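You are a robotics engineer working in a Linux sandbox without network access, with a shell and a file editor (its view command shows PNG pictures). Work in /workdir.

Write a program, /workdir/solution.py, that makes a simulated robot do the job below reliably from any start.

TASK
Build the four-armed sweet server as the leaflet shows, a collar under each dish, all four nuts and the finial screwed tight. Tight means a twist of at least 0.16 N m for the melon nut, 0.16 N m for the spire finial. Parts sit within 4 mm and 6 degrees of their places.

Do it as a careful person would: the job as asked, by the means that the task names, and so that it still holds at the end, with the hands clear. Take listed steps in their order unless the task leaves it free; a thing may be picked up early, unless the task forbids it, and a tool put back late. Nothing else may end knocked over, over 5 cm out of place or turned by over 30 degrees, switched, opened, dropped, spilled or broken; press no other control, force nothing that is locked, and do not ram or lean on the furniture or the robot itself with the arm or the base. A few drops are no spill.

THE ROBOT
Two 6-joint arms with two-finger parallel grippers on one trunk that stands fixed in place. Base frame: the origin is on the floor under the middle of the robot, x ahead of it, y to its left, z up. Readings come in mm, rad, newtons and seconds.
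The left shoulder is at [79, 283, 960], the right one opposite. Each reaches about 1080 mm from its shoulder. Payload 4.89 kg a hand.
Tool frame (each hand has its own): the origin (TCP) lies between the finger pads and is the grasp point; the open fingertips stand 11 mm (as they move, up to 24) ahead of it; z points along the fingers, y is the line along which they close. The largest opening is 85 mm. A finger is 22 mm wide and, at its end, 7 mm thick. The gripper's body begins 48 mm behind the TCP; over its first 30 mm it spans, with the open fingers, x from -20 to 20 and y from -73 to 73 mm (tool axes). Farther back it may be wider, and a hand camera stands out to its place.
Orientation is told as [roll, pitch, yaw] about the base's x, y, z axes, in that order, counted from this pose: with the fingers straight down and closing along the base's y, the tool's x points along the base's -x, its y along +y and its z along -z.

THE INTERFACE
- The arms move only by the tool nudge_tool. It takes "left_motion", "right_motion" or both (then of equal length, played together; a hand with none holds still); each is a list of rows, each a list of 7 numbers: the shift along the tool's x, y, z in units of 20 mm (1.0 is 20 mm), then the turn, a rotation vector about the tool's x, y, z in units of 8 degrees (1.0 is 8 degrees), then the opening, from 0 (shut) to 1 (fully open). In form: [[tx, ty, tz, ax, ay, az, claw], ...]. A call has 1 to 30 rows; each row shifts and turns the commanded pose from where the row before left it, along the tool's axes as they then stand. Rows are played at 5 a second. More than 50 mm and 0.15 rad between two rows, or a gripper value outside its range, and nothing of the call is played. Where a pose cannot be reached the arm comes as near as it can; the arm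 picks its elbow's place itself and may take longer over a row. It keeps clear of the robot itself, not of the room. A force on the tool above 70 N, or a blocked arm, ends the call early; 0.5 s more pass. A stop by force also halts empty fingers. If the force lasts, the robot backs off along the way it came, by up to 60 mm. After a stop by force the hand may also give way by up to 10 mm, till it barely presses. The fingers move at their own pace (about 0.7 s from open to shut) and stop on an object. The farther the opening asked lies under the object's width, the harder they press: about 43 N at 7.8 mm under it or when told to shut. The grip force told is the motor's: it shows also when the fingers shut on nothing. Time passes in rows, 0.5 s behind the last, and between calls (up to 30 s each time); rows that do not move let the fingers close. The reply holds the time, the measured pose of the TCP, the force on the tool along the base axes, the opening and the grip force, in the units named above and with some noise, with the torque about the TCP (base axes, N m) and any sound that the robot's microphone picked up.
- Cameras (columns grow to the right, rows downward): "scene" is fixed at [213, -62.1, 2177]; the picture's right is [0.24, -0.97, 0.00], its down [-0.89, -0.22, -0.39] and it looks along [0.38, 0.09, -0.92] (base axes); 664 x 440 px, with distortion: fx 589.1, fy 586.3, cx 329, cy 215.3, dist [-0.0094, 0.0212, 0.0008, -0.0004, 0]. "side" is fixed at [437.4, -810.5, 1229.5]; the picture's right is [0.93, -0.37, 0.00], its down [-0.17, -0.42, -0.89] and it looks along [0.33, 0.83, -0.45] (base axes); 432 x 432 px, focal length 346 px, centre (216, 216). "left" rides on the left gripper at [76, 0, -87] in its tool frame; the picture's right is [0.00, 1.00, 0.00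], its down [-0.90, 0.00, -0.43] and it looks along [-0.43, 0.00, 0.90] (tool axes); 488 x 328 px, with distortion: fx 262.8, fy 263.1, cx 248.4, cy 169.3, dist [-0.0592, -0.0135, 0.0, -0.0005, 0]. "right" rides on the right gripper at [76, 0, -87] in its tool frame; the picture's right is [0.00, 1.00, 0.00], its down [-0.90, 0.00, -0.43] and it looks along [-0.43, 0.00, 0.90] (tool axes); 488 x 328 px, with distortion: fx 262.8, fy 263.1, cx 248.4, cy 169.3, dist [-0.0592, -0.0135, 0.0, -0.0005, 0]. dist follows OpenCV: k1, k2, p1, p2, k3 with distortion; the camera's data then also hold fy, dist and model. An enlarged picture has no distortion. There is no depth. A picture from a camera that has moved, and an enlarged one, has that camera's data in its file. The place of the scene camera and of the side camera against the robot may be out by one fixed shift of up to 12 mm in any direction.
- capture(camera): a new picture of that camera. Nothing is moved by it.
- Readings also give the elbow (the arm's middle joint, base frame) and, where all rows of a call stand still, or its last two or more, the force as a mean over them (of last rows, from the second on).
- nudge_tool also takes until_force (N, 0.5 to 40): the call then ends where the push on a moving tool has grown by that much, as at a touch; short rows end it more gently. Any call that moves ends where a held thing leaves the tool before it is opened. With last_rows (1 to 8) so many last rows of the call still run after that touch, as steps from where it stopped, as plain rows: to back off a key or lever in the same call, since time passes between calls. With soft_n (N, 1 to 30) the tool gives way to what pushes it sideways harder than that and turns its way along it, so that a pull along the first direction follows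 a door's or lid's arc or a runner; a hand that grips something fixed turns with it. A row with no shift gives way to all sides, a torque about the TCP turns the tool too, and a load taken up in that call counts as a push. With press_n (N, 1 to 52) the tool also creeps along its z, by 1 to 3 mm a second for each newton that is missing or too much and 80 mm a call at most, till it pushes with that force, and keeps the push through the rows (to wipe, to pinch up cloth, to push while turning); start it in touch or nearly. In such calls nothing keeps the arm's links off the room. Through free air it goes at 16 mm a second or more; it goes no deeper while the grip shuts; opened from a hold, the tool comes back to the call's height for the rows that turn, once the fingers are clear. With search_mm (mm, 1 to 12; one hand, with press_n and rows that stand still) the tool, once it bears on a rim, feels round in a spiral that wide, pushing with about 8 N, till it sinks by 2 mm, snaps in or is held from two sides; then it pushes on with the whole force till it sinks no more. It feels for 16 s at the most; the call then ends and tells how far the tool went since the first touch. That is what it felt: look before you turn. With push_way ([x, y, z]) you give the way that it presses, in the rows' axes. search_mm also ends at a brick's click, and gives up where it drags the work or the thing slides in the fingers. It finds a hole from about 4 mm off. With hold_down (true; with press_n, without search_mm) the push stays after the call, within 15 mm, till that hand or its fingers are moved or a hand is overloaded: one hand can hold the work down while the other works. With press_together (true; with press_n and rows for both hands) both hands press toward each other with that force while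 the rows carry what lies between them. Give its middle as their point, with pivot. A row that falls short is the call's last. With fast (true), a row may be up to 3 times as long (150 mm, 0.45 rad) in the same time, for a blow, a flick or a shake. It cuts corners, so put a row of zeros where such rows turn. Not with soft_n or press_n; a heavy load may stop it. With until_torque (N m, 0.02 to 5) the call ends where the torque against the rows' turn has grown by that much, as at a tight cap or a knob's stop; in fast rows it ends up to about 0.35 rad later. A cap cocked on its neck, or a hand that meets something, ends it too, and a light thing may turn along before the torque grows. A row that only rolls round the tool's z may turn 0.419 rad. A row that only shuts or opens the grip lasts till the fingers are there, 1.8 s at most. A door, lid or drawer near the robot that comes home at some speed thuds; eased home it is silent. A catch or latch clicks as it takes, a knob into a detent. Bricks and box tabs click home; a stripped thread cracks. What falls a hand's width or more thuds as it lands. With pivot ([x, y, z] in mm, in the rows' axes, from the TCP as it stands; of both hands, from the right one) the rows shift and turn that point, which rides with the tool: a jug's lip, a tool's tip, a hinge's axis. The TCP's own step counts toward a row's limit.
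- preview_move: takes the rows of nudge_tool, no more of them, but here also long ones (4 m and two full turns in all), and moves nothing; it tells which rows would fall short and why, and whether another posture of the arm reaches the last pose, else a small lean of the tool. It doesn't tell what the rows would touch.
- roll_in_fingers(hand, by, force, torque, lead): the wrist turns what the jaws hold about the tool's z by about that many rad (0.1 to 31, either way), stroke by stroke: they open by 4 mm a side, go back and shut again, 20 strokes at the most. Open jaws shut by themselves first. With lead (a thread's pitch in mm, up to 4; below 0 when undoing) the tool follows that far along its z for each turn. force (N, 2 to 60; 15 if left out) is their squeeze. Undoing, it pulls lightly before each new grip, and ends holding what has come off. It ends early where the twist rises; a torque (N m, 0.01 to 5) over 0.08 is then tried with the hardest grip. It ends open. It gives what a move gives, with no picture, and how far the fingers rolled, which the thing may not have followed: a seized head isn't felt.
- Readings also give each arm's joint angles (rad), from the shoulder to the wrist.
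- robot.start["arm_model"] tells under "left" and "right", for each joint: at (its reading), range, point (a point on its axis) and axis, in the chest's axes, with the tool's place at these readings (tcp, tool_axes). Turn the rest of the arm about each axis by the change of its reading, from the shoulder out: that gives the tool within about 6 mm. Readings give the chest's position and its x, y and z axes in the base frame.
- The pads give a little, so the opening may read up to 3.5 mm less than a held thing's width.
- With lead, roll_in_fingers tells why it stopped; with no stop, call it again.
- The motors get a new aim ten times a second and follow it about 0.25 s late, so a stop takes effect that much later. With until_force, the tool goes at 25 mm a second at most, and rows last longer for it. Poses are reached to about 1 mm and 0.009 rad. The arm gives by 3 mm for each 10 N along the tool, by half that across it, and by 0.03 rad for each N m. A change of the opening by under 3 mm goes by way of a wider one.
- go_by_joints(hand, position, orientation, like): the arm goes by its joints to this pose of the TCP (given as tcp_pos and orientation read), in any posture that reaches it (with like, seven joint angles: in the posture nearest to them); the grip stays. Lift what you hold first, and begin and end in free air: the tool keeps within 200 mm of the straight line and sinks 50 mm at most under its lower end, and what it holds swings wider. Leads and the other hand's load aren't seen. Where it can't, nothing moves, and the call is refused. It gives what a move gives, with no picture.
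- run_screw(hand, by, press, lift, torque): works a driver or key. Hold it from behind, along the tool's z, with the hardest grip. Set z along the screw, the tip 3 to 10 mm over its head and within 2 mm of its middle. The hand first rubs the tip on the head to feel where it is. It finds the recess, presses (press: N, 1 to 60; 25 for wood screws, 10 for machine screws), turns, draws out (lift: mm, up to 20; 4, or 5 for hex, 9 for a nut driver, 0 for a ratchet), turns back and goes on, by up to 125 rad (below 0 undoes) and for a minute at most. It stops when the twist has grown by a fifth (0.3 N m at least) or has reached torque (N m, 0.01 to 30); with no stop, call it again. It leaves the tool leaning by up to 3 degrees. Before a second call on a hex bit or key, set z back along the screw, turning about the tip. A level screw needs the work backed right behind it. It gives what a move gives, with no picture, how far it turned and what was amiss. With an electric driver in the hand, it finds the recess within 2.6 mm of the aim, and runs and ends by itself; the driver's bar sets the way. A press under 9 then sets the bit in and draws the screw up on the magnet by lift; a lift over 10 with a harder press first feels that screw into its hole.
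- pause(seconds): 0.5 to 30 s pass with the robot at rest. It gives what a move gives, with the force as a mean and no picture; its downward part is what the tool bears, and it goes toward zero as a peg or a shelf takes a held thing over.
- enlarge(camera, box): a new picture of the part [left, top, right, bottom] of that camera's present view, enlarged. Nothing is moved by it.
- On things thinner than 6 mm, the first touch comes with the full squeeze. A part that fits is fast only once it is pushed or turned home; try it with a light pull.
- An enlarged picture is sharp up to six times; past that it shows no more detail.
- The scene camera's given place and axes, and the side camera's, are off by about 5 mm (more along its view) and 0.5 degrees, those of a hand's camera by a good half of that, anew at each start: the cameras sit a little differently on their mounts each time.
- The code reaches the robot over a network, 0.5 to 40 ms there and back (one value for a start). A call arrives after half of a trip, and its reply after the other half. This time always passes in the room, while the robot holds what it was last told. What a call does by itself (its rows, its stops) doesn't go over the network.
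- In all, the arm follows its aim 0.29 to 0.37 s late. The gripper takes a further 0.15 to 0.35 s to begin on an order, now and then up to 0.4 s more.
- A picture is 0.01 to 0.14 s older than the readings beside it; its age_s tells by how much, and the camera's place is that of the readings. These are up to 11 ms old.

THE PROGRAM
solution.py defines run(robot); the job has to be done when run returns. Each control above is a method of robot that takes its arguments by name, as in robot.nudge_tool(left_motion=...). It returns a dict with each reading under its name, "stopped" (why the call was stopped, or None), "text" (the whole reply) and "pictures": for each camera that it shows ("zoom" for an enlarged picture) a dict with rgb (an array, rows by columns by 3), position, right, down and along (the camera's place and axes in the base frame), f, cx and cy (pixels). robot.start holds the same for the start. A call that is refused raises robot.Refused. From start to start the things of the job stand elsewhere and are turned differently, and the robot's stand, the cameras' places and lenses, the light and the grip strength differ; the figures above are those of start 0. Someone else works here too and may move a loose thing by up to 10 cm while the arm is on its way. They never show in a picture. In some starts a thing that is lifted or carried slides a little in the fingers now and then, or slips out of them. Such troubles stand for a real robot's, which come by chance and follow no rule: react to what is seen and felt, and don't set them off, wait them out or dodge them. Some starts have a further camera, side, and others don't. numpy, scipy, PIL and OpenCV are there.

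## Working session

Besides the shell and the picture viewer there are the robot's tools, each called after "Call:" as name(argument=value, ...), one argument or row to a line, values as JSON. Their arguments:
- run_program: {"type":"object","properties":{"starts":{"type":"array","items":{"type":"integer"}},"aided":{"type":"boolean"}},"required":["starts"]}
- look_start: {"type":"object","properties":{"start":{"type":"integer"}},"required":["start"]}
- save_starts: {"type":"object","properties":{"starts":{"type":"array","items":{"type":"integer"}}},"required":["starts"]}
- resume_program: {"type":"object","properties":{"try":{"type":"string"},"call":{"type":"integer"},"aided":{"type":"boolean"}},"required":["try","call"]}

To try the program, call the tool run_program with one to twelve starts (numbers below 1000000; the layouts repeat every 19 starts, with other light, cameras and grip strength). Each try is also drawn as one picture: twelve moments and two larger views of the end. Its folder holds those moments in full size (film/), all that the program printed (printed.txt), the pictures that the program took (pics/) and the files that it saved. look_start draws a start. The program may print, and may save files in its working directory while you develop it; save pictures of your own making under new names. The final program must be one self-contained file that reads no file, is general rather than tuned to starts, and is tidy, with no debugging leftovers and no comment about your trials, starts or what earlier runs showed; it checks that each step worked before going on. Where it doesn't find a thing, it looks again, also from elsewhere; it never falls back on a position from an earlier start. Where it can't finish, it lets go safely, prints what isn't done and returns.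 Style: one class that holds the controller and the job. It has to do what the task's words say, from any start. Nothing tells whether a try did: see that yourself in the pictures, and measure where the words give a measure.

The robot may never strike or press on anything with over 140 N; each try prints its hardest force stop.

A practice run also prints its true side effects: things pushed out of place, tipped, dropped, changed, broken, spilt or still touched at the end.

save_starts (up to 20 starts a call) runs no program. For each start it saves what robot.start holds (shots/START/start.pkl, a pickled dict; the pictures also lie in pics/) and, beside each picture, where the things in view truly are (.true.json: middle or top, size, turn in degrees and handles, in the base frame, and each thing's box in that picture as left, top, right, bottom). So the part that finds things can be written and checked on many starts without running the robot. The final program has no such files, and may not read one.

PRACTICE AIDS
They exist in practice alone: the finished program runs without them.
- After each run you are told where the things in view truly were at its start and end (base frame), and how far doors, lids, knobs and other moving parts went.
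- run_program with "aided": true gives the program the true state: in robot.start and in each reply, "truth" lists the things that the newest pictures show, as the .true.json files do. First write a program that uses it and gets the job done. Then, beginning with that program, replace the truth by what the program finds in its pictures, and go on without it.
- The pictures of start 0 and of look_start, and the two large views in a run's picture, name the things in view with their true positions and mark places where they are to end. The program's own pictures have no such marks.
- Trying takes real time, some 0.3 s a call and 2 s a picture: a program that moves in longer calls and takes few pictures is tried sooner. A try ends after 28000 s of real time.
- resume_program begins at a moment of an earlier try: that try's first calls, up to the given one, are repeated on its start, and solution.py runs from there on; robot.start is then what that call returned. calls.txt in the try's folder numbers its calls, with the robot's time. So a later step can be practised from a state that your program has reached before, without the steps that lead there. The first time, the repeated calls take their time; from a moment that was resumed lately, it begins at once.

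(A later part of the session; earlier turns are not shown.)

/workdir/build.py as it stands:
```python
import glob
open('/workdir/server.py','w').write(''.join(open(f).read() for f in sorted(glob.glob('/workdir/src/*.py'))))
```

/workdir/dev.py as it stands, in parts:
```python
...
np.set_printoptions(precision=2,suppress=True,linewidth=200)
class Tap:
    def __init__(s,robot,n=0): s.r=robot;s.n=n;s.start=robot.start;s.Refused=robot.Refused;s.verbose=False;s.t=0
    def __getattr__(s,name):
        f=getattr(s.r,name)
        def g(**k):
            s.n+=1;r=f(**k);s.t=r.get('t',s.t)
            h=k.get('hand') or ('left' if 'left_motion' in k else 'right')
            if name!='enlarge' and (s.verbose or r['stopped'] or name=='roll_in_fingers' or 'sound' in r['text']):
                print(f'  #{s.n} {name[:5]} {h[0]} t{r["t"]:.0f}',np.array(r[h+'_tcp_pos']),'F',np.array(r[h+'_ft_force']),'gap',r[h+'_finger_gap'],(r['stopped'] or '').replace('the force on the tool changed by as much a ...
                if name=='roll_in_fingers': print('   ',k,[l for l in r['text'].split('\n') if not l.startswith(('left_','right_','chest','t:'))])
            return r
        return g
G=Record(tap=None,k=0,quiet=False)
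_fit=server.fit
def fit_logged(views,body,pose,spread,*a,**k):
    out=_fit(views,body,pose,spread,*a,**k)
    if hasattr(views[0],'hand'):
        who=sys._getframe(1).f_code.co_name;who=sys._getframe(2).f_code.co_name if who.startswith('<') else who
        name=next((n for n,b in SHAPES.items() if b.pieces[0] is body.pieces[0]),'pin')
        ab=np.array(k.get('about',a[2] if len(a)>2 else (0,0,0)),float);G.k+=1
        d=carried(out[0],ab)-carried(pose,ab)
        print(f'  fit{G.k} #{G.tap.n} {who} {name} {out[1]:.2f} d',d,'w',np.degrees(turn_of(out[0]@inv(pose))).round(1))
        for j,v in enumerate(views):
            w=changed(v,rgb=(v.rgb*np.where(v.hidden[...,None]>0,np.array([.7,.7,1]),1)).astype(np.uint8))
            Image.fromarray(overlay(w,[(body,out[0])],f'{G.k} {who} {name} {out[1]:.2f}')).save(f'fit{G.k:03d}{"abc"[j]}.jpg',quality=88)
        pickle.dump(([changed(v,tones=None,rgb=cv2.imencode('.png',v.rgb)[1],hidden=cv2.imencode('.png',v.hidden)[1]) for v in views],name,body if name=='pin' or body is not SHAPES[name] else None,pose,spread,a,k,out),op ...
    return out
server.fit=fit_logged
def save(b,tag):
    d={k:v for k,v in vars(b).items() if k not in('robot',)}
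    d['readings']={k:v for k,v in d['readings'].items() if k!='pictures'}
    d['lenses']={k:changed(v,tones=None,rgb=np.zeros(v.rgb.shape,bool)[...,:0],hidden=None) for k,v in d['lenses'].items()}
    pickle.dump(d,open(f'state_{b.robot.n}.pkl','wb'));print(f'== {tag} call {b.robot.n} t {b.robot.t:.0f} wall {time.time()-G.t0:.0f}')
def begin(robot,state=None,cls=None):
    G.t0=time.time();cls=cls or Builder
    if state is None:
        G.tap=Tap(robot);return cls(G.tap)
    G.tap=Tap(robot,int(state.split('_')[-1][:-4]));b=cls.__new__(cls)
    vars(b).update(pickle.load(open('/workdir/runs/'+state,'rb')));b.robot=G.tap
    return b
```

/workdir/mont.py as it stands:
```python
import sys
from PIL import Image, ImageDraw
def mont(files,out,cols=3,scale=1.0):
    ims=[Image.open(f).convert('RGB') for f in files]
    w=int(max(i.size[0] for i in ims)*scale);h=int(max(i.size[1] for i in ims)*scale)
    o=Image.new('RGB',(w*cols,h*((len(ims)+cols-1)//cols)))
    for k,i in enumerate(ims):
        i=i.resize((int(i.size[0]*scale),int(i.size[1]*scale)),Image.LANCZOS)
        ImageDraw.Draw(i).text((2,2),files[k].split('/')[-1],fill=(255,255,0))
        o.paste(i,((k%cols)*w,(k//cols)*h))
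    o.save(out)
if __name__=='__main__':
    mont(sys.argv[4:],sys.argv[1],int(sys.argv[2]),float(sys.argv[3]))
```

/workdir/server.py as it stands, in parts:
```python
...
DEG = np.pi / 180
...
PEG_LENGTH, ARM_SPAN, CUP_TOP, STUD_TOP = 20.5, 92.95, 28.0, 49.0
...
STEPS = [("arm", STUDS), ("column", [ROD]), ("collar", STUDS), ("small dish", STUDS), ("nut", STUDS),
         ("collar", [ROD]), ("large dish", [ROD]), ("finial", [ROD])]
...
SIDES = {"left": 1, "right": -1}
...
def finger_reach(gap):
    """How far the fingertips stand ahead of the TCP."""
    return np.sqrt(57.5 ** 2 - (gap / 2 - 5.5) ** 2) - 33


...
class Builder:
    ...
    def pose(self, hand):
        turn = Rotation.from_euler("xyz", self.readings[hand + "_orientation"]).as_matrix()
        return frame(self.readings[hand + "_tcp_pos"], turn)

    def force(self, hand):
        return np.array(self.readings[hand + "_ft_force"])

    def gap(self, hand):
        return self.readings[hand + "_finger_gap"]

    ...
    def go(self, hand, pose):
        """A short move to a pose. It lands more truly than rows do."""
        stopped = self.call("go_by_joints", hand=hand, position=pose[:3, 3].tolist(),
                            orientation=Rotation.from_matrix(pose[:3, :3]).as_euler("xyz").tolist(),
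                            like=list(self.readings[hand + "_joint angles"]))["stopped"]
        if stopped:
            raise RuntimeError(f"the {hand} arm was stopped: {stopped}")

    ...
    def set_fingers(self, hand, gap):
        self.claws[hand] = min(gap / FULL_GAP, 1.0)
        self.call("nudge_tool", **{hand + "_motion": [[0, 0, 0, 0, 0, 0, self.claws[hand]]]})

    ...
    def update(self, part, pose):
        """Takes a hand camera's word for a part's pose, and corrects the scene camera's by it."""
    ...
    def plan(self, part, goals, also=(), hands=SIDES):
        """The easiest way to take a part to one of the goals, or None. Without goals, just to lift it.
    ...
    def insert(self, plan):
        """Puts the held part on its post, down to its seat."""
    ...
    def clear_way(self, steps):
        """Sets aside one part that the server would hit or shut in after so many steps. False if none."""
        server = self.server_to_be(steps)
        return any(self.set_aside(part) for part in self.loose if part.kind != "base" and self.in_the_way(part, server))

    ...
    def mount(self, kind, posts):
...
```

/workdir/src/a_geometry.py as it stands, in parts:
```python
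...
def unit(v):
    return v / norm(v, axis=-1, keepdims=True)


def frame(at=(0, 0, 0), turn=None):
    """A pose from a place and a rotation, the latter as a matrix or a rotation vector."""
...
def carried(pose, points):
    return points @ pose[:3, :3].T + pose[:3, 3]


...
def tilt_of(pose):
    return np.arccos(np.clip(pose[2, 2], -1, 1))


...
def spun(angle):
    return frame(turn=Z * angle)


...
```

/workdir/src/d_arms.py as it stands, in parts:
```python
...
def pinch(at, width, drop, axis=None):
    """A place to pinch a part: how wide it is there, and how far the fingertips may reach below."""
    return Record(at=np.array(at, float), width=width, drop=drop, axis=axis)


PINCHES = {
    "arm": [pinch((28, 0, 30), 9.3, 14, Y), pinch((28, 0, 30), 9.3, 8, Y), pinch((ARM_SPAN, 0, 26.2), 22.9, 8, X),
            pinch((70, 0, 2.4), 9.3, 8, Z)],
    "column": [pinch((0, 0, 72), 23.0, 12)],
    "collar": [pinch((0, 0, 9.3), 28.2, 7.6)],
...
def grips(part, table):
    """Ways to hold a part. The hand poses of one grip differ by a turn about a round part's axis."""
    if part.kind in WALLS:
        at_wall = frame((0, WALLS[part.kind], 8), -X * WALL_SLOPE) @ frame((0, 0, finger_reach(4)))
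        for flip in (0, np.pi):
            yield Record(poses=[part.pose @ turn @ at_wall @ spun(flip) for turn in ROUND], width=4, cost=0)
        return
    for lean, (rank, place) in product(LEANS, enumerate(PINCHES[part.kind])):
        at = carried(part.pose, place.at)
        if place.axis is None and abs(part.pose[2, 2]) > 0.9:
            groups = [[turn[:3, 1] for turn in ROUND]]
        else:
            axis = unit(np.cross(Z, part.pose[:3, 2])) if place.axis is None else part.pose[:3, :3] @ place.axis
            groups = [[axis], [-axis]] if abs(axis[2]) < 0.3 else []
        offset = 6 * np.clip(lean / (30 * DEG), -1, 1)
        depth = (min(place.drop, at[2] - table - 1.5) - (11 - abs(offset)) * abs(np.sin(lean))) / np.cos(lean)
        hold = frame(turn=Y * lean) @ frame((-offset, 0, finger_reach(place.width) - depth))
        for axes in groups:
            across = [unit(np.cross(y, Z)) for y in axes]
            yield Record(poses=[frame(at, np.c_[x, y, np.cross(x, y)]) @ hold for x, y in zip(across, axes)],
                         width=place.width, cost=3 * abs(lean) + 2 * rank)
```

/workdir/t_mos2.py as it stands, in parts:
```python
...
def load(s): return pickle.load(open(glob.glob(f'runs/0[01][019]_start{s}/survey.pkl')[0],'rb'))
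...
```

```bash
cd /workdir; cat > solution.py <<'EOF'
import sys; sys.path.insert(0,'/workdir')
from dev import *
def run(robot):
    b=begin(robot,'018_start0/state_159.pkl')
    while b.clear_way(1): print('aside')
    ins=b.insert
    def i2(plan):
        G.tap.verbose=True; print('plan',plan.hand,plan.goal.post,round(tilt_of(plan.target@plan.hold)/DEG)); ins(plan); G.tap.verbose=False
    b.insert=i2
    b.mount('arm',[0,1,2,3])
    del b.insert
    save(b,'arm')
EOF
sed -i "s/r\['stopped'\] or ''/(r['stopped'] or '').replace('the force on the tool changed by as much as was asked','TOUCH').split(';')[0][:110]/" dev.py
```

```text
(no output)
```

Call:
resume_program(
  try="018_start0",
  call=159,
)

```text
start 0: the program crashed; ended at 278 s after 8 calls; force stops 0; side effects: ss arm1 is still touched; picture: runs/019_start0/film.png
truly, at the start (base frame, mm): sweet server base middle [910.0, 14.0, 825.0], turned -93.0 degrees; scroll arm middle [1014.0, -152.0, 764.0], turned 8.0 degrees; leaf collar middle [779.0, 239.0, 745.0], turned 106.0 degrees; small sweet dish middle [690.0, 115.0, 750.0], turned 83.0 degrees; scroll arm middle [596.0, 132.0, 764.0], turned 96.0 degrees; leaf collar middle [637.0, 388.0, 745.0], turned -149.0 degrees; small sweet dish middle [805.0, 565.0, 750.0], turned -139.0 degrees; scroll arm middle [1038.0, -339.0, 764.0], turned 29.0 degrees; leaf collar middle [768.0, 364.0, 745.0], turned 22.0 degrees; small sweet dish middle [668.0, 276.0, 750.0], turned -32.0 degrees; scroll arm middle [600.0, -111.0, 764.0], turned 104.0 degrees; leaf collar middle [857.0, 250.0, 745.0], turned -41.0 degrees; small sweet dish middle [963.0, 487.0, 750.0], turned -86.0 degrees; flanged column middle [793.0, -5.0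, 777.0], turned 94.0 degrees; leaf collar middle [725.0, 0.0, 745.0], turned -163.0 degrees; large sweet dish middle [697.0, -349.0, 750.0], turned 3.0 degrees
truly, at the end (base frame, mm): sweet server base middle [720.0, 19.0, 825.0], turned -93.0 degrees; scroll arm middle [1014.0, -152.0, 764.0], turned 8.0 degrees; leaf collar middle [779.0, 239.0, 745.0], turned 106.0 degrees; small sweet dish middle [923.0, 191.0, 750.0], turned 113.0 degrees; scroll arm middle [596.0, 132.0, 764.0], turned 96.0 degrees; leaf collar middle [637.0, 388.0, 745.0], turned -149.0 degrees; small sweet dish middle [805.0, 565.0, 750.0], turned -139.0 degrees; scroll arm middle [1038.0, -339.0, 764.0], turned 29.0 degrees; leaf collar middle [768.0, 364.0, 745.0], turned 22.0 degrees; small sweet dish middle [668.0, 276.0, 750.0], turned -32.0 degrees; scroll arm middle [600.0, -111.0, 764.0], turned 104.0 degrees; leaf collar middle [857.0, 250.0, 745.0], turned -41.0 degrees; small sweet dish middle [963.0, 487.0, 750.0], turned -86.0 degrees; flanged column middle [664.0, -219.0, 777.0], turned 78.0 degrees; leaf collar middle [742.0, -216.0, 745.0], turned 156.0 degrees; large sweet dish middle [697.0, -349.0, 750.0], turned 3.0 degrees
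  fit1 #164 locate arm 0.92 d [ 0.87  0.34 -1.07] w [ 0.7 -0.2 -0.3]
Traceback (most recent call last):
  File "solution.py", line 10, in run
    b.mount('arm',[0,1,2,3])
    ~~~~~~~^^^^^^^^^^^^^^^^^
  File "/workdir/server.py", line 1325, in mount
    elif self.take(plan):
         ~~~~~~~~~^^^^^^
  File "/workdir/server.py", line 1167, in take
    self.check_grip()
    ~~~~~~~~~~~~~~~^^
  File "/workdir/server.py", line 1151, in check_grip
    raise RuntimeError(f"the {self.held.part.kind} isn't between the fingers")
RuntimeError: the arm isn't between the fingers
```

```bash
cd /workdir && cat > solution.py <<'EOF'
import sys; sys.path.insert(0,'/workdir')
from dev import *
def run(robot):
    r=robot.start
    for h in SIDES: print(h,r[h+'_finger_gap'],r[h+'_tcp_pos'],r[h+'_orientation'],r[h+'_ft_force'])
    robot.capture(camera='left');robot.capture(camera='right')
EOF
ls runs/019_start0
```

```text
calls.txt
film
film.png
fit001.pkl
fit001a.jpg
pics
printed.txt
solution.py
```

Call:
resume_program(
  try="019_start0",
  call=167,
)

```text
start 0: the program ran to its end; ended at 278 s after 2 calls; force stops 0; side effects: ss arm1 is still touched; picture: runs/020_start0/film.png
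truly, at the start (base frame, mm): sweet server base middle [910.0, 14.0, 825.0], turned -93.0 degrees; scroll arm middle [1014.0, -152.0, 764.0], turned 8.0 degrees; leaf collar middle [779.0, 239.0, 745.0], turned 106.0 degrees; small sweet dish middle [690.0, 115.0, 750.0], turned 83.0 degrees; scroll arm middle [596.0, 132.0, 764.0], turned 96.0 degrees; leaf collar middle [637.0, 388.0, 745.0], turned -149.0 degrees; small sweet dish middle [805.0, 565.0, 750.0], turned -139.0 degrees; scroll arm middle [1038.0, -339.0, 764.0], turned 29.0 degrees; leaf collar middle [768.0, 364.0, 745.0], turned 22.0 degrees; small sweet dish middle [668.0, 276.0, 750.0], turned -32.0 degrees; scroll arm middle [600.0, -111.0, 764.0], turned 104.0 degrees; leaf collar middle [857.0, 250.0, 745.0], turned -41.0 degrees; small sweet dish middle [963.0, 487.0, 750.0], turned -86.0 degrees; flanged column middle [793.0, -5.0, 777.0], turned 94.0 degrees; leaf collar middle [725.0, 0.0, 745.0], turned -163.0 degrees; large sweet dish middle [697.0, -349.0, 750.0], turned 3.0 degrees
truly, at the end (base frame, mm): sweet server base middle [720.0, 19.0, 825.0], turned -93.0 degrees; scroll arm middle [1014.0, -152.0, 764.0], turned 8.0 degrees; leaf collar middle [779.0, 239.0, 745.0], turned 106.0 degrees; small sweet dish middle [923.0, 191.0, 750.0], turned 113.0 degrees; scroll arm middle [596.0, 132.0, 764.0], turned 96.0 degrees; leaf collar middle [637.0, 388.0, 745.0], turned -149.0 degrees; small sweet dish middle [805.0, 565.0, 750.0], turned -139.0 degrees; scroll arm middle [1038.0, -339.0, 764.0], turned 29.0 degrees; leaf collar middle [768.0, 364.0, 745.0], turned 22.0 degrees; small sweet dish middle [668.0, 276.0, 750.0], turned -32.0 degrees; scroll arm middle [600.0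, -111.0, 764.0], turned 104.0 degrees; leaf collar middle [857.0, 250.0, 745.0], turned -41.0 degrees; small sweet dish middle [963.0, 487.0, 750.0], turned -86.0 degrees; flanged column middle [664.0, -219.0, 777.0], turned 78.0 degrees; leaf collar middle [742.0, -216.0, 745.0], turned 156.0 degrees; large sweet dish middle [697.0, -349.0, 750.0], turned 3.0 degrees
left 12.8 [598.0, 111.6, 783.2] [0.009, -0.199, -1.466] [0.3, -0.5, 0.3]
right 85.2 [399.9, -519.6, 1020.2] [0.002, 0.0, 0.0] [0.1, -0.7, 0.8]
```

View /workdir/runs/019_start0/fit001a.jpg

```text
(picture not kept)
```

```bash
cd /workdir && cat > solution.py <<'EOF'
import sys; sys.path.insert(0,'/workdir')
from dev import *
def run(robot):
    b=begin(robot,'018_start0/state_159.pkl'); b.readings.update(robot.start); h='left'
    P=pickle.load(open('/workdir/runs/019_start0/fit001.pkl','rb'))[-1][0]
    print(inv(P)@b.pose(h))
    R=(P@spun(np.pi))[:3,:3] if (P[:3,0]@b.pose(h)[:3,0])<0 else P[:3,:3]
    for x,tip in [(28,22),(31,22),(36,20),(46,10),(66,0)]:
        b.set_fingers(h,20)
        b.go(h,frame(carried(P,np.array([x,0,tip+finger_reach(9.3)])),R))
        b.set_fingers(h,0); print(x,tip,b.gap(h),b.force(h))
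    b.set_fingers(h,20)
EOF
```

```text
(no output)
```

Call:
resume_program(
  try="019_start0",
  call=167,
)

```text
start 0: the program ran to its end; ended at 296 s after 16 calls; force stops 0; side effects: none; picture: runs/021_start0/film.png
truly, at the start (base frame, mm): sweet server base middle [910.0, 14.0, 825.0], turned -93.0 degrees; scroll arm middle [1014.0, -152.0, 764.0], turned 8.0 degrees; leaf collar middle [779.0, 239.0, 745.0], turned 106.0 degrees; small sweet dish middle [690.0, 115.0, 750.0], turned 83.0 degrees; scroll arm middle [596.0, 132.0, 764.0], turned 96.0 degrees; leaf collar middle [637.0, 388.0, 745.0], turned -149.0 degrees; small sweet dish middle [805.0, 565.0, 750.0], turned -139.0 degrees; scroll arm middle [1038.0, -339.0, 764.0], turned 29.0 degrees; leaf collar middle [768.0, 364.0, 745.0], turned 22.0 degrees; small sweet dish middle [668.0, 276.0, 750.0], turned -32.0 degrees; scroll arm middle [600.0, -111.0, 764.0], turned 104.0 degrees; leaf collar middle [857.0, 250.0, 745.0], turned -41.0 degrees; small sweet dish middle [963.0, 487.0, 750.0], turned -86.0 degrees; flanged column middle [793.0, -5.0, 777.0], turned 94.0 degrees; leaf collar middle [725.0, 0.0, 745.0], turned -163.0 degrees; large sweet dish middle [697.0, -349.0, 750.0], turned 3.0 degrees
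truly, at the end (base frame, mm): sweet server base middle [720.0, 19.0, 825.0], turned -93.0 degrees; scroll arm middle [1014.0, -152.0, 764.0], turned 8.0 degrees; leaf collar middle [779.0, 239.0, 745.0], turned 106.0 degrees; small sweet dish middle [923.0, 191.0, 750.0], turned 113.0 degrees; scroll arm middle [595.0, 133.0, 764.0], turned 96.0 degrees; small sweet dish middle [805.0, 565.0, 750.0], turned -139.0 degrees; scroll arm middle [1038.0, -339.0, 764.0], turned 29.0 degrees; leaf collar middle [768.0, 364.0, 745.0], turned 22.0 degrees; small sweet dish middle [668.0, 276.0, 750.0], turned -32.0 degrees; scroll arm middle [600.0, -111.0, 764.0], turned 104.0 degrees; leaf collar middle [857.0, 250.0, 745.0], turned -41.0 degrees; small sweet dish middle [963.0, 487.0, 750.0], turned -86.0 degrees; flanged column middle [664.0, -219.0, 777.0], turned 78.0 degrees; leaf collar middle [742.0, -216.0, 745.0], turned 156.0 degrees; large sweet dish middle [697.0, -349.0, 750.0], turned 3.0 degrees; melon nut middle [951.0, -298.0, 753.0], turned 93.0 degrees
[[-0.97  0.    0.22 28.15]
 [-0.   -1.    0.   -0.43]
 [ 0.22  0.    0.97 42.48]
 [ 0.    0.    0.    1.  ]]
28 22 10.0 [ 0.  -0.3  1. ]
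31 22 9.9 [ 0.1  0.2 -0.9]
36 20 10.1 [-0.7 -0.6  0.7]
46 10 9.9 [-0.1  0.5  0.5]
66 0 9.9 [0.2 0.2 0.2]
```

```bash
cd /workdir && python - <<'EOF'
p='/workdir/src/d_arms.py';s=open(p).read()
old=s[s.index('    "arm": [pinch'):s.index('    "column": [pinch')]
s=s.replace(old,'''    "arm": [pinch((34, 0, 29.5), 9.3, 14, Y), pinch((ARM_SPAN, 0, 26.2), 22.9, 8, X),
            pinch((46.5, 0, 16.6), 9.3, 8, unit(np.array([20.1, 0, 17])))],
''')
s=s.replace("offset = 6 * np.clip(lean / (30 * DEG), -1, 1)","offset = 6 * np.clip(lean / (30 * DEG), -1, 1) * (place.drop <= 10)")
open(p,'w').write(s)
EOF
python build.py; cat > solution.py <<'EOF'
import sys; sys.path.insert(0,'/workdir')
from dev import *
def run(robot):
    b=begin(robot,'018_start0/state_159.pkl')
    while b.clear_way(1): print('aside')
    ins=b.insert
    def i2(plan):
        G.tap.verbose=True; print('plan',plan.hand,plan.goal.post,round(tilt_of(plan.target@plan.hold)/DEG)); ins(plan); G.tap.verbose=False
    b.insert=i2
    b.mount('arm',[0,1,2,3])
    del b.insert
    save(b,'arm')
EOF
```

```text
(no output)
```

Call:
resume_program(
  try="018_start0",
  call=159,
)

```text
start 0: the program ran to its end; ended at 301 s after 26 calls; force stops 0; side effects: none; picture: runs/022_start0/film.png
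truly, at the start (base frame, mm): sweet server base middle [910.0, 14.0, 825.0], turned -93.0 degrees; scroll arm middle [1014.0, -152.0, 764.0], turned 8.0 degrees; leaf collar middle [779.0, 239.0, 745.0], turned 106.0 degrees; small sweet dish middle [690.0, 115.0, 750.0], turned 83.0 degrees; scroll arm middle [596.0, 132.0, 764.0], turned 96.0 degrees; leaf collar middle [637.0, 388.0, 745.0], turned -149.0 degrees; small sweet dish middle [805.0, 565.0, 750.0], turned -139.0 degrees; scroll arm middle [1038.0, -339.0, 764.0], turned 29.0 degrees; leaf collar middle [768.0, 364.0, 745.0], turned 22.0 degrees; small sweet dish middle [668.0, 276.0, 750.0], turned -32.0 degrees; scroll arm middle [600.0, -111.0, 764.0], turned 104.0 degrees; leaf collar middle [857.0, 250.0, 745.0], turned -41.0 degrees; small sweet dish middle [963.0, 487.0, 750.0], turned -86.0 degrees; flanged column middle [793.0, -5.0, 777.0], turned 94.0 degrees; leaf collar middle [725.0, 0.0, 745.0], turned -163.0 degrees; large sweet dish middle [697.0, -349.0, 750.0], turned 3.0 degrees
truly, at the end (base frame, mm): sweet server base middle [720.0, 19.0, 825.0], turned -93.0 degrees; scroll arm middle [1014.0, -152.0, 764.0], turned 8.0 degrees; leaf collar middle [779.0, 239.0, 745.0], turned 106.0 degrees; small sweet dish middle [923.0, 191.0, 750.0], turned 113.0 degrees; scroll arm middle [649.0, 22.0, 808.0], turned 177.0 degrees; leaf collar middle [637.0, 388.0, 745.0], turned -149.0 degrees; small sweet dish middle [805.0, 565.0, 750.0], turned -139.0 degrees; scroll arm middle [1038.0, -339.0, 764.0], turned 29.0 degrees; leaf collar middle [768.0, 364.0, 745.0], turned 22.0 degrees; small sweet dish middle [668.0, 276.0, 750.0], turned -32.0 degrees; scroll arm middle [600.0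, -111.0, 764.0], turned 104.0 degrees; leaf collar middle [857.0, 250.0, 745.0], turned -41.0 degrees; small sweet dish middle [963.0, 487.0, 750.0], turned -86.0 degrees; flanged column middle [664.0, -219.0, 777.0], turned 78.0 degrees; leaf collar middle [742.0, -216.0, 745.0], turned 156.0 degrees; large sweet dish middle [697.0, -349.0, 750.0], turned 3.0 degrees
  fit1 #164 locate arm 0.91 d [ 1.18  0.36 -1.2 ] w [ 0.7  0.  -0.2]
plan left 2 13
  #169 nudge l t284 [734.7 -48.4 908.1] F [-0.3  0.4 -2. ] gap 10.0  
  #170 go_by l t284 [732.2 -51.  905.6] F [-1.  -1.5 -0.9] gap 10.0  
  #172 nudge l t287 [732.7  89.1 907.2] F [-0.2  0.5 -1.7] gap 10.0  
  #173 go_by l t288 [733.   88.9 905.6] F [ 1.   0.1 -2. ] gap 10.0  
  fit2 #174 measure_post base 0.80 d [-0.08  0.95  0.51] w [ 0.   0.1 -1.7]
  fit3 #175 measure_grip arm 0.83 d [ 0.07 -0.26 -1.  ] w [-0.4 -0.5  0. ]
  #176 nudge l t291 [660.3  22.1 861.5] F [-0.3  0.4 -0.8] gap 10.0  
  #177 go_by l t292 [662.4  22.  860. ] F [-0.4 -0.2 -1.4] gap 10.0  
  #178 go_by l t293 [662.7  21.8 850.3] F [-1.2 -0.7 -1. ] gap 10.0  
  #179 go_by l t294 [662.8  21.8 847.3] F [ 0.3  0.6 -2. ] gap 10.0  
  #180 go_by l t294 [661.9  21.4 845.7] F [ 0.7 -0.4 -1.3] gap 10.0  
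  #181 go_by l t295 [662.   21.6 844.9] F [-2.3 -0.3  1.8] gap 10.0  
  #182 nudge l t297 [662.2  21.1 831.4] F [-1.6  2.8  0.4] gap 10.0  
  #183 nudge l t299 [661.9  21.3 826.6] F [-1.3  0.8 -0.3] gap 10.0 stopped in row 7 (left hand): TOUCH 
  #184 nudge l t300 [661.7  22.3 826.8] F [ 0.  -0.7 -0.6] gap 18.3  
  #185 nudge l t301 [649.   22.1 888.9] F [ 0.5  0.2 -0.5] gap 18.3  
== arm call 185 t 301 wall 60
```

```bash
cd /workdir && python - <<'EOF'
s=open('dev.py').read()
old=s[s.index('class Tap:'):s.index('G=Record(')]
s=s.replace(old,'''LOG=open('log.txt','a',buffering=1)
def log(*a): print(*a,file=LOG)
server.print=lambda *a:(print(f'#{G.tap.n}',*a),log('!!',*a))
class Tap:
    def __init__(s,robot,n=0): s.r=robot;s.n=n;s.start=robot.start;s.Refused=robot.Refused;s.verbose=False;s.t=0
    def __getattr__(s,name):
        f=getattr(s.r,name)
        def g(**k):
            s.n+=1;r=f(**k);s.t=r.get('t',s.t)
            h=k.get('hand') or ('left' if 'left_motion' in k else 'right')
            if name not in('enlarge','capture'):
                who=[];fr=sys._getframe(1)
                while fr and len(who)<3:
                    if fr.f_code.co_name not in('call','slide','go','w','<lambda>'): who.append(fr.f_code.co_name)
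                    fr=fr.f_back
                extra=[l for l in r['text'].split('\\n') if l.strip() and not l.startswith(('left_','right_','chest','t:')) and not (r['stopped'] and r['stopped'] in l)]
                line=f'  #{s.n} {name[:4]} {h[0]} t{r["t"]:.0f} {np.array(r[h+"_tcp_pos"])} F{np.array(r[h+"_ft_force"])} g{r[h+"_finger_gap"]} {"<".join(who[:2])} '+(r['stopped'] or '').replace('the force on the tool changed by as much as was asked','TOUCH').split(';')[0][:150]+(' '+str(extra)[:400] if extra else '')
                log(line)
                if s.verbose: print(line)
            return r
        return g
''')
s=s.replace("        print(f'  fit{G.k}","        log(f'  fit{G.k}")
s=s.replace("print(f'== {tag} call {b.robot.n} t {b.robot.t:.0f} wall {time.time()-G.t0:.0f}')","l=f'== {tag} call {b.robot.n} t {b.robot.t:.0f} wall {time.time()-G.t0:.0f}';log(l);quiet or print(l)").replace("def save(b,tag):","def save(b,tag,quiet=False):")
open('dev.py','w').write(s)
EOF
cat > solution.py <<'EOF'
import sys; sys.path.insert(0,'/workdir')
from dev import *
def run(robot):
    b=begin(robot,'022_start0/state_185.pkl')
    for i,(kind,posts) in enumerate(STEPS[:4],1):
        while b.clear_way(i): print('aside')
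        posts=[p for p in posts if not any(t.kind==kind for t in b.stacks.get(p,[]))]
        while posts:
            p=b.mount(kind,posts)
            if p: posts.remove(p.goal.post); save(b,f'{kind} {p.goal.post} {p.hand} {tilt_of(p.target@p.hold)/DEG:.0f}')
EOF
```

```text
(no output)
```

Call:
resume_program(
  try="022_start0",
  call=185,
)

```text
start 0: the program crashed; ended at 523 s after 179 calls; force stops 0; side effects: ss arm2 is still touched; picture: runs/023_start0/film.png
truly, at the start (base frame, mm): sweet server base middle [910.0, 14.0, 825.0], turned -93.0 degrees; scroll arm middle [1014.0, -152.0, 764.0], turned 8.0 degrees; leaf collar middle [779.0, 239.0, 745.0], turned 106.0 degrees; small sweet dish middle [690.0, 115.0, 750.0], turned 83.0 degrees; scroll arm middle [596.0, 132.0, 764.0], turned 96.0 degrees; leaf collar middle [637.0, 388.0, 745.0], turned -149.0 degrees; small sweet dish middle [805.0, 565.0, 750.0], turned -139.0 degrees; scroll arm middle [1038.0, -339.0, 764.0], turned 29.0 degrees; leaf collar middle [768.0, 364.0, 745.0], turned 22.0 degrees; small sweet dish middle [668.0, 276.0, 750.0], turned -32.0 degrees; scroll arm middle [600.0, -111.0, 764.0], turned 104.0 degrees; leaf collar middle [857.0, 250.0, 745.0], turned -41.0 degrees; small sweet dish middle [963.0, 487.0, 750.0], turned -86.0 degrees; flanged column middle [793.0, -5.0, 777.0], turned 94.0 degrees; leaf collar middle [725.0, 0.0, 745.0], turned -163.0 degrees; large sweet dish middle [697.0, -349.0, 750.0], turned 3.0 degrees
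truly, at the end (base frame, mm): sweet server base middle [720.0, 19.0, 825.0], turned -93.0 degrees; scroll arm middle [719.0, -50.0, 787.0], turned -86.0 degrees; leaf collar middle [779.0, 239.0, 745.0], turned 106.0 degrees; small sweet dish middle [923.0, 191.0, 750.0], turned 113.0 degrees; scroll arm middle [649.0, 22.0, 808.0], turned 177.0 degrees; leaf collar middle [637.0, 388.0, 745.0], turned -149.0 degrees; small sweet dish middle [805.0, 565.0, 750.0], turned -139.0 degrees; scroll arm middle [793.0, 15.0, 853.0], turned -5.0 degrees; leaf collar middle [768.0, 364.0, 745.0], turned 22.0 degrees; small sweet dish middle [668.0, 276.0, 750.0], turned -32.0 degrees; scroll arm middle [724.0, 90.0, 808.0], turned 87.0 degrees; leaf collar middle [857.0, 250.0, 745.0], turned -41.0 degrees; small sweet dish middle [963.0, 487.0, 750.0], turned -86.0 degrees; flanged column middle [664.0, -219.0, 777.0], turned 78.0 degrees; leaf collar middle [742.0, -216.0, 745.0], turned 156.0 degrees; large sweet dish middle [697.0, -349.0, 750.0], turned 3.0 degrees
== arm 1 left 13 call 221 t 345 wall 48
== arm 3 right 22 call 263 t 408 wall 99
Traceback (most recent call last):
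  File "solution.py", line 9, in run
    p=b.mount(kind,posts)
  File "/workdir/server.py", line 1326, in mount
    self.insert(plan)
    ~~~~~~~~~~~^^^^^^
  File "/workdir/server.py", line 1265, in insert
    raise RuntimeError(f"the {part.kind} won't go onto its post")
RuntimeError: the arm won't go onto its post
```

```bash
cd /workdir && awk '/== arm 1/{f=1} f' runs/023_start0/log.txt | grep -v "travel<" | cut -c1-150 | head -84
```

```text
== arm 1 left 13 call 221 t 345 wall 48
  fit4 #226 locate arm 0.92 d [ 0.43  0.06 -2.14] w [ 0.4 -0.7 -0.4]
  #227 nudg r t361 [ 987.2 -156.   787.9] F[-0.6  0.8 -0.3] g18.3 go_gently<take  ["right joints allow a turn about the tool's z of: [2.967, -2.967]"]
  #228 go_b r t361 [ 993.  -155.5  781.9] F[-0.4  0.7 -0.3] g18.2 take<shift 
  #229 nudg r t363 [ 993.  -155.5  781.4] F[0.6 0.2 0.6] g9.8 set_fingers<take  ["right joints allow a turn about the tool's z of: [2.967, -2.967]"]
  #230 nudg r t364 [ 989.  -155.9  809.2] F[ 0.2 -0.6 -0.8] g9.8 go_gently<take  ["right joints allow a turn about the tool's z of: [2.967, -2.967]"]
  fit5 #233 measure_grip arm 0.85 d [0.1  0.33 1.13] w [-0.3  0.4  0.2]
  #234 nudg r t368 [ 896.2 -188.6  788.7] F[ 0.4  0.  -1.6] g9.8 go_gently<shift  ["right joints allow a turn about the tool's z of: [2.793, -3.142]"]
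  #235 go_b r t369 [ 897.4 -188.4  785.4] F[ 0.   0.7 -0.8] g9.8 shift<set_aside 
  #236 nudg r t371 [ 898.1 -189.   781.6] F[-1.1  0.6 -0.8] g9.8 touch_down<shift stopped in row 6 (right hand): TOUCH ["right joints allow a turn abo
  #237 nudg r t372 [ 898.1 -189.1  781.6] F[ 0.7 -0.2 -0.1] g18.2 set_fingers<let_go  ["right joints allow a turn about the tool's z of: [2.793, -3.14
  #238 nudg r t373 [ 865.6 -185.6  832.2] F[0.1 0.7 0.2] g18.2 let_go<shift  ["right joints allow a turn about the tool's z of: [2.793, -3.142]"]
  fit6 #239 locate arm 0.71 d [-1.05 -0.43 -1.34] w [ 0.2  0.6 -0.1]
  fit7 #242 locate arm 0.85 d [-0.02  1.39 -0.87] w [-1. -0.  1.]
  #243 nudg r t382 [ 962.7 -192.7  789.7] F[ 0.4  0.  -0.8] g31.9 go_gently<take  ["right joints allow a turn about the tool's z of: [4.538, -1.396]"]
  #244 go_b r t382 [ 963.1 -189.5  785.1] F[-0.3 -0.3 -0.4] g31.9 take<mount 
  #245 nudg r t384 [ 963.1 -189.6  785.4] F[-1.  -0.4  0.3] g22.9 set_fingers<take  ["right joints allow a turn about the tool's z of: [4.538, -1.396]
  #246 nudg r t385 [ 963.  -189.9  812.5] F[ 0.   0.9 -0.8] g22.9 go_gently<take  ["right joints allow a turn about the tool's z of: [4.538, -1.396]"]
  fit8 #252 measure_post base 0.61 d [-1.78 -0.63  0.32] w [ 0.1 -0.2 -1.5]
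  fit9 #253 measure_grip arm 0.83 d [ 0.17 -0.08 -0.21] w [0.1 1.2 0.6]
  #256 go_b r t399 [707.1 -95.8 852.9] F[ 0.7  0.  -0.4] g22.9 settle<thread_on 
  #257 go_b r t400 [707.1 -95.6 849.8] F[ 0.2 -0.1 -0.9] g22.9 thread_on<insert 
  #258 go_b r t401 [707.5 -95.7 847.9] F[ 0.6 -0.1 -0.7] g22.9 thread_on<insert 
  #259 go_b r t402 [707.8 -96.2 846.7] F[-0.2 -1.3  1.9] g22.9 thread_on<insert 
  #260 nudg r t403 [706.9 -97.9 835.6] F[ 0.5 -4.8  2. ] g22.9 insert<mount  ["right joints allow a turn about the tool's z of: [2.618, -3.316]"]
  #261 nudg r t405 [707.  -98.4 829.1] F[ 0.  -4.5  0. ] g22.9 touch_down<insert stopped in row 8 (right hand): TOUCH ["right joints allow a turn abou
  #262 nudg r t407 [706.9 -98.5 828.8] F[ 0.1  0.  -0.3] g32.1 set_fingers<let_go  ["right joints allow a turn about the tool's z of: [2.618, -3.316]"
  #263 nudg r t408 [685.5 -94.1 886.9] F[1.  0.2 0. ] g32.1 let_go<insert  ["right joints allow a turn about the tool's z of: [2.618, -3.316]"]
== arm 3 right 22 call 263 t 408 wall 99
  fit10 #266 locate arm 0.89 d [-0.67  0.66 -2.22] w [ 0.1 -0.  -0.5]
  #267 nudg r t415 [1015.7 -350.2  788.9] F[-0.1 -0.5 -0.3] g18.2 go_gently<take  ["right joints allow a turn about the tool's z of: [3.491, -2.443]"]
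  #268 go_b r t416 [1019.3 -349.5  782.2] F[0.4 0.1 0.1] g18.2 take<shift 
  #269 nudg r t417 [1019.4 -349.5  781.9] F[ 0.  -0.5  0.5] g10.0 set_fingers<take  ["right joints allow a turn about the tool's z of: [3.491, -2.443]
  #270 nudg r t419 [1019.  -347.4  810.9] F[ 0.1 -0.2 -1.5] g10.0 go_gently<take  ["right joints allow a turn about the tool's z of: [3.491, -2.443]"]
  fit11 #273 measure_grip arm 0.95 d [-0.03 -0.15  1.11] w [0.1 0.3 0. ]
  #274 nudg r t424 [ 897.1 -205.4  787.9] F[ 0.4  0.6 -1.2] g10.0 go_gently<shift  ["right joints allow a turn about the tool's z of: [2.967, -3.142]"
  #275 go_b r t425 [ 897.1 -204.3  784.8] F[ 0.3 -0.2 -1.3] g10.0 shift<set_aside 
  #276 nudg r t427 [ 897.3 -204.3  781.9] F[ 0.1 -0.6  0.4] g10.0 touch_down<shift stopped in row 7 (right hand): TOUCH ["right joints allow a turn ab
  #277 nudg r t428 [ 897.2 -204.3  781.8] F[-0.5  0.3 -0.6] g18.0 set_fingers<let_go  ["right joints allow a turn about the tool's z of: [2.967, -3.14
  #278 nudg r t429 [ 866.1 -202.8  832.4] F[0.3 0.3 0.2] g18.0 let_go<shift  ["right joints allow a turn about the tool's z of: [2.967, -3.142]"]
  fit12 #279 locate arm 0.87 d [ 0.41 -0.35 -1.8 ] w [ 0.2 -0.  -0.1]
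  fit13 #282 locate arm 0.84 d [-0.98  1.27 -0.22] w [-1.1  0.5  0.9]
  #283 nudg r t437 [ 960.1 -206.6  791.5] F[-0.7  0.9 -0.3] g31.9 go_gently<take  ["right joints allow a turn about the tool's z of: [4.538, -1.396]"]
  #284 go_b r t438 [ 962.2 -205.1  785.5] F[-0.5  0.5  1. ] g31.9 take<mount 
  #285 nudg r t440 [ 962.2 -205.2  785.6] F[-0.1 -0.1  0.7] g22.8 set_fingers<take  ["right joints allow a turn about the tool's z of: [4.538, -1.396]
  #286 nudg r t441 [ 965.1 -204.5  813. ] F[ 0.3 -0.1 -0.2] g22.8 go_gently<take  ["right joints allow a turn about the tool's z of: [4.538, -1.396]"]
  fit14 #292 measure_post base 0.68 d [ 1.16  1.66 -0.47] w [ 0.1 -0.2  1.4]
  fit15 #293 measure_grip arm 0.82 d [ 0.73  0.49 -0.27] w [-0.1  1.2  0.5]
  #296 go_b r t453 [833.9   8.8 853. ] F[ 0.  -0.2 -1.2] g22.8 settle<thread_on 
  #297 go_b r t454 [833.9   9.1 849.2] F[-0.2 -0.6 -1.6] g22.8 thread_on<insert 
  #298 go_b r t455 [834.2   8.9 848.8] F[1.1 0.9 1.1] g22.8 thread_on<insert 
  #299 go_b r t456 [834.7   8.5 847.5] F[3.4 0.3 2.4] g22.8 thread_on<insert 
  #300 go_b r t456 [835.2   9.  852.6] F[ 1.3 -0.4 -1.2] g22.8 settle<thread_on 
  #301 go_b r t457 [835.3   9.  852.8] F[ 0.  -0.1 -1.9] g22.8 settle<thread_on 
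  #302 go_b r t458 [835.4   9.  852.8] F[-1.   0.4 -1.8] g22.8 settle<thread_on 
  #303 go_b r t459 [834.9   8.  853. ] F[-0.1 -0.7 -0.6] g22.8 settle<thread_on 
  #304 go_b r t460 [834.9   8.3 849.9] F[-0.6 -0.4 -1.6] g22.8 thread_on<insert 
  #305 go_b r t461 [834.9   8.3 847.7] F[ 0.1 -1.  -1.2] g22.8 thread_on<insert 
  #306 go_b r t461 [835.1   8.4 845.9] F[ 0.7 -1.3 -0.8] g22.8 thread_on<insert 
  #307 nudg r t463 [835.2   9.2 836.6] F[-0.7 -0.9 -0.5] g22.8 insert<mount  ["right joints allow a turn about the tool's z of: [4.189, -1.745]"]
  #308 nudg r t464 [835.1   8.6 833.3] F[-0.2  1.1 -0.3] g22.8 touch_down<insert stopped in row 6 (right hand): TOUCH ["right joints allow a turn abou
  #309 nudg r t466 [835.2   8.4 860.9] F[-0.1 -1.  -1.6] g22.8 insert<mount  ["right joints allow a turn about the tool's z of: [4.189, -1.745]"]
  fit16 #315 measure_post base 0.72 d [-0.26  0.51 -0.38] w [0.1 0.1 0.7]
  fit17 #316 measure_grip arm 0.81 d [ 0.27  0.03 -0.15] w [ 0.1  2.2 -0.4]
  #319 go_b r t476 [833.9   9.3 852.4] F[-0.1 -0.3 -1.2] g22.8 settle<thread_on 
  #320 go_b r t477 [834.    9.4 849.3] F[-1.1  0.3 -0.7] g22.8 thread_on<insert 
  #321 go_b r t478 [834.3   9.1 848.1] F[2.  0.3 0.7] g22.8 thread_on<insert 
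  #322 go_b r t479 [834.8   9.  846.3] F[ 2.4 -0.4  2.7] g22.8 thread_on<insert 
  #323 go_b r t480 [834.5   9.1 851.9] F[ 0.1  0.2 -0.7] g22.8 settle<thread_on 
  #324 go_b r t481 [835.7   9.5 852.4] F[-0.7  0.6 -0.6] g22.8 settle<thread_on 
  #325 go_b r t481 [834.8   9.3 852.2] F[ 0.3 -1.2 -1.5] g22.8 settle<thread_on 
  #326 go_b r t482 [834.9   9.2 848.2] F[ 0.  -0.2 -0.7] g22.8 thread_on<insert 
  #327 go_b r t483 [835.    9.2 847.1] F[-0.4  0.5 -1.7] g22.8 thread_on<insert 
  #328 go_b r t484 [835.1   8.9 845.8] F[ 0.4 -0.7  1.8] g22.8 thread_on<insert 
  #329 go_b r t485 [834.8  10.3 851.9] F[-0.5  0.  -1. ] g22.8 settle<thread_on 
  #330 go_b r t486 [834.8  10.3 851.9] F[ 0.6  0.4 -1. ] g22.8 settle<thread_on 
  #331 go_b r t486 [833.7  10.  852.7] F[ 0.1  0.4 -1.3] g22.8 settle<thread_on 
  #332 go_b r t487 [834.5  11.6 851.6] F[ 0.1  0.4 -1.9] g22.8 settle<thread_on 
  #333 go_b r t488 [834.1  10.1 849.2] F[-0.1  0.7 -1.7] g22.8 thread_on<insert 
  #334 go_b r t489 [834.1  10.2 847.7] F[-0.1  0.1 -1.2] g22.8 thread_on<insert 
  #335 go_b r t490 [834.4   9.8 846.4] F[0.8 0.2 2.9] g22.8 thread_on<insert 
  #336 go_b r t490 [833.1  10.7 851.8] F[-0.7 -0.6 -1.9] g22.8 settle<thread_on 
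  #337 go_b r t491 [833.2  10.7 852.1] F[ 0.3 -0.4 -1.5] g22.8 settle<thread_on 
  #338 go_b r t492 [833.2  10.7 852.1] F[ 0.2  0.  -2.1] g22.8 settle<thread_on 
```

```bash
cd /workdir/runs/023_start0 && sed -i "s/if l.strip() and not l.startswith/if l.strip() and 'joints allow' not in l and not l.startswith/" ../../dev.py && python ../../mont.py ../../pics/a.png 3 1 fit008a.jpg fit008b.jpg fit009a.jpg fit014a.jpg fit014b.jpg fit015a.jpg fit016a.jpg fit016b.jpg fit002a.jpg
```

```text
(no output)
```

View /workdir/pics/a.png

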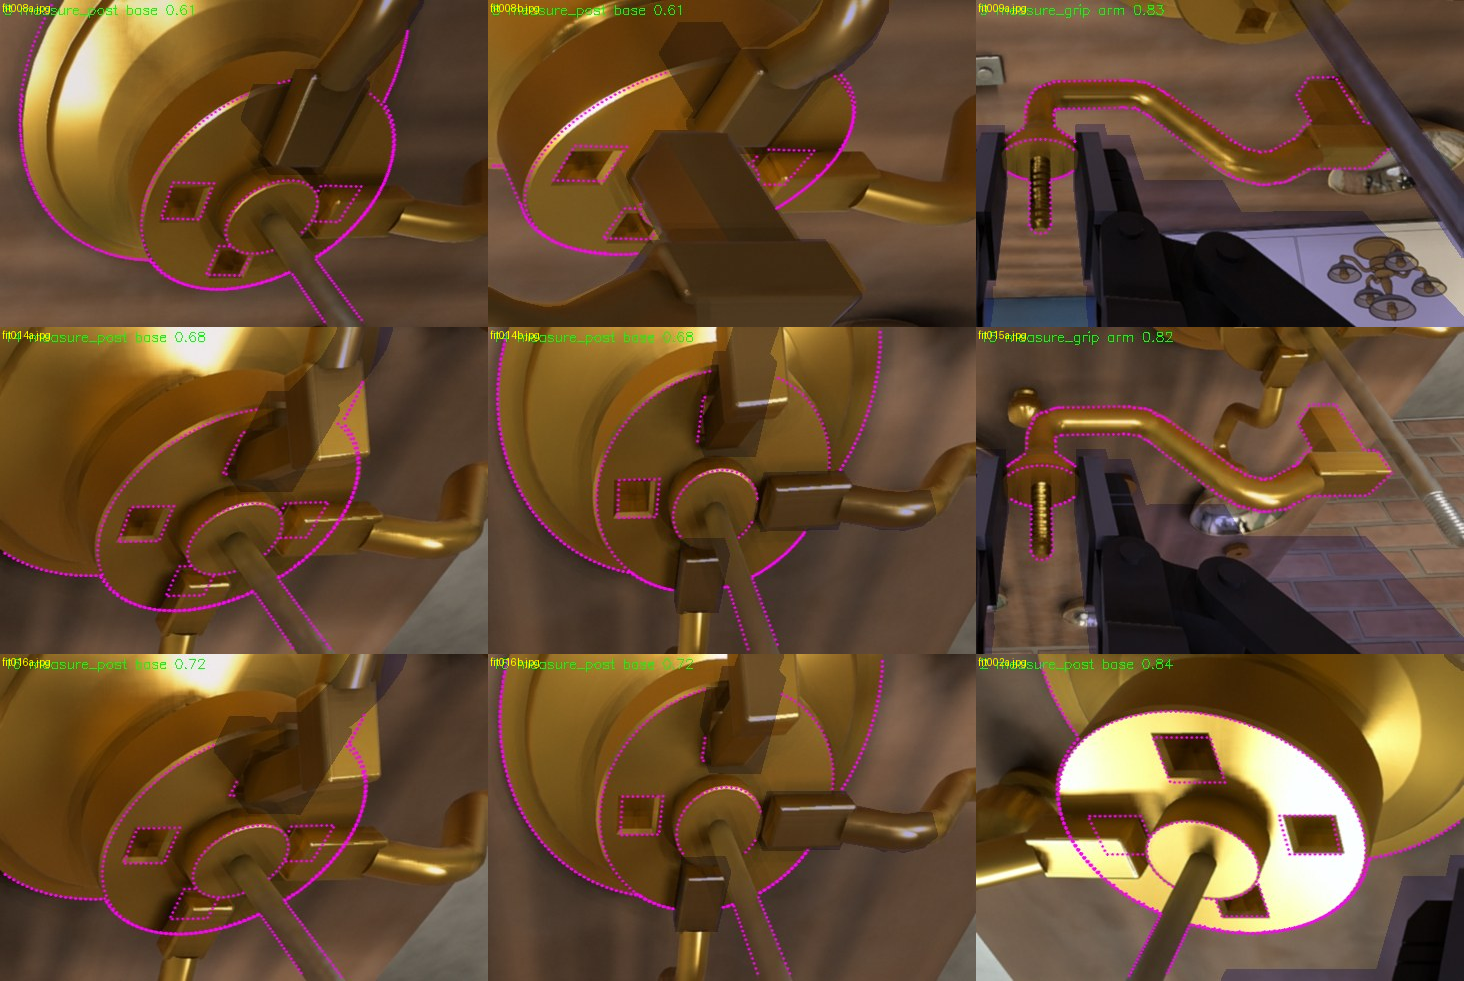

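```bash
cd /workdir && cat > solution.py <<'EOF'
import sys; sys.path.insert(0,'/workdir')
from dev import *
def run(robot):
    robot.capture(camera='right'); robot.enlarge(camera='side',box=[150,130,330,310]); robot.enlarge(camera='scene',box=[290,190,430,290])
EOF
```

```text
(no output)
```

Call:
resume_program(
  try="023_start0",
  call=265,
)

```text
start 0: the program ran to its end; ended at 412 s after 3 calls; force stops 0; side effects: none; picture: runs/024_start0/film.png
truly, at the start (base frame, mm): sweet server base middle [910.0, 14.0, 825.0], turned -93.0 degrees; scroll arm middle [1014.0, -152.0, 764.0], turned 8.0 degrees; leaf collar middle [779.0, 239.0, 745.0], turned 106.0 degrees; small sweet dish middle [690.0, 115.0, 750.0], turned 83.0 degrees; scroll arm middle [596.0, 132.0, 764.0], turned 96.0 degrees; leaf collar middle [637.0, 388.0, 745.0], turned -149.0 degrees; small sweet dish middle [805.0, 565.0, 750.0], turned -139.0 degrees; scroll arm middle [1038.0, -339.0, 764.0], turned 29.0 degrees; leaf collar middle [768.0, 364.0, 745.0], turned 22.0 degrees; small sweet dish middle [668.0, 276.0, 750.0], turned -32.0 degrees; scroll arm middle [600.0, -111.0, 764.0], turned 104.0 degrees; leaf collar middle [857.0, 250.0, 745.0], turned -41.0 degrees; small sweet dish middle [963.0, 487.0, 750.0], turned -86.0 degrees; flanged column middle [793.0, -5.0, 777.0], turned 94.0 degrees; leaf collar middle [725.0, 0.0, 745.0], turned -163.0 degrees; large sweet dish middle [697.0, -349.0, 750.0], turned 3.0 degrees
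truly, at the end (base frame, mm): sweet server base middle [720.0, 19.0, 825.0], turned -93.0 degrees; scroll arm middle [719.0, -50.0, 787.0], turned -86.0 degrees; leaf collar middle [779.0, 239.0, 745.0], turned 106.0 degrees; small sweet dish middle [923.0, 191.0, 750.0], turned 113.0 degrees; scroll arm middle [649.0, 22.0, 808.0], turned 177.0 degrees; leaf collar middle [637.0, 388.0, 745.0], turned -149.0 degrees; small sweet dish middle [805.0, 565.0, 750.0], turned -139.0 degrees; scroll arm middle [1038.0, -339.0, 764.0], turned 29.0 degrees; leaf collar middle [768.0, 364.0, 745.0], turned 22.0 degrees; small sweet dish middle [668.0, 276.0, 750.0], turned -32.0 degrees; scroll arm middle [724.0, 90.0, 808.0], turned 87.0 degrees; leaf collar middle [857.0, 250.0, 745.0], turned -41.0 degrees; small sweet dish middle [963.0, 487.0, 750.0], turned -86.0 degrees; flanged column middle [664.0, -219.0, 777.0], turned 78.0 degrees; leaf collar middle [742.0, -216.0, 745.0], turned 156.0 degrees; large sweet dish middle [697.0, -349.0, 750.0], turned 3.0 degrees
```

```bash
cd /workdir && ls runs/024_start0/pics/*.png && python mont.py pics/a.png 2 1.3 runs/024_start0/pics/*zoom*.png
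```

```text
runs/024_start0/pics/308_right.png
runs/024_start0/pics/309_zoom.png
runs/024_start0/pics/310_zoom.png
```

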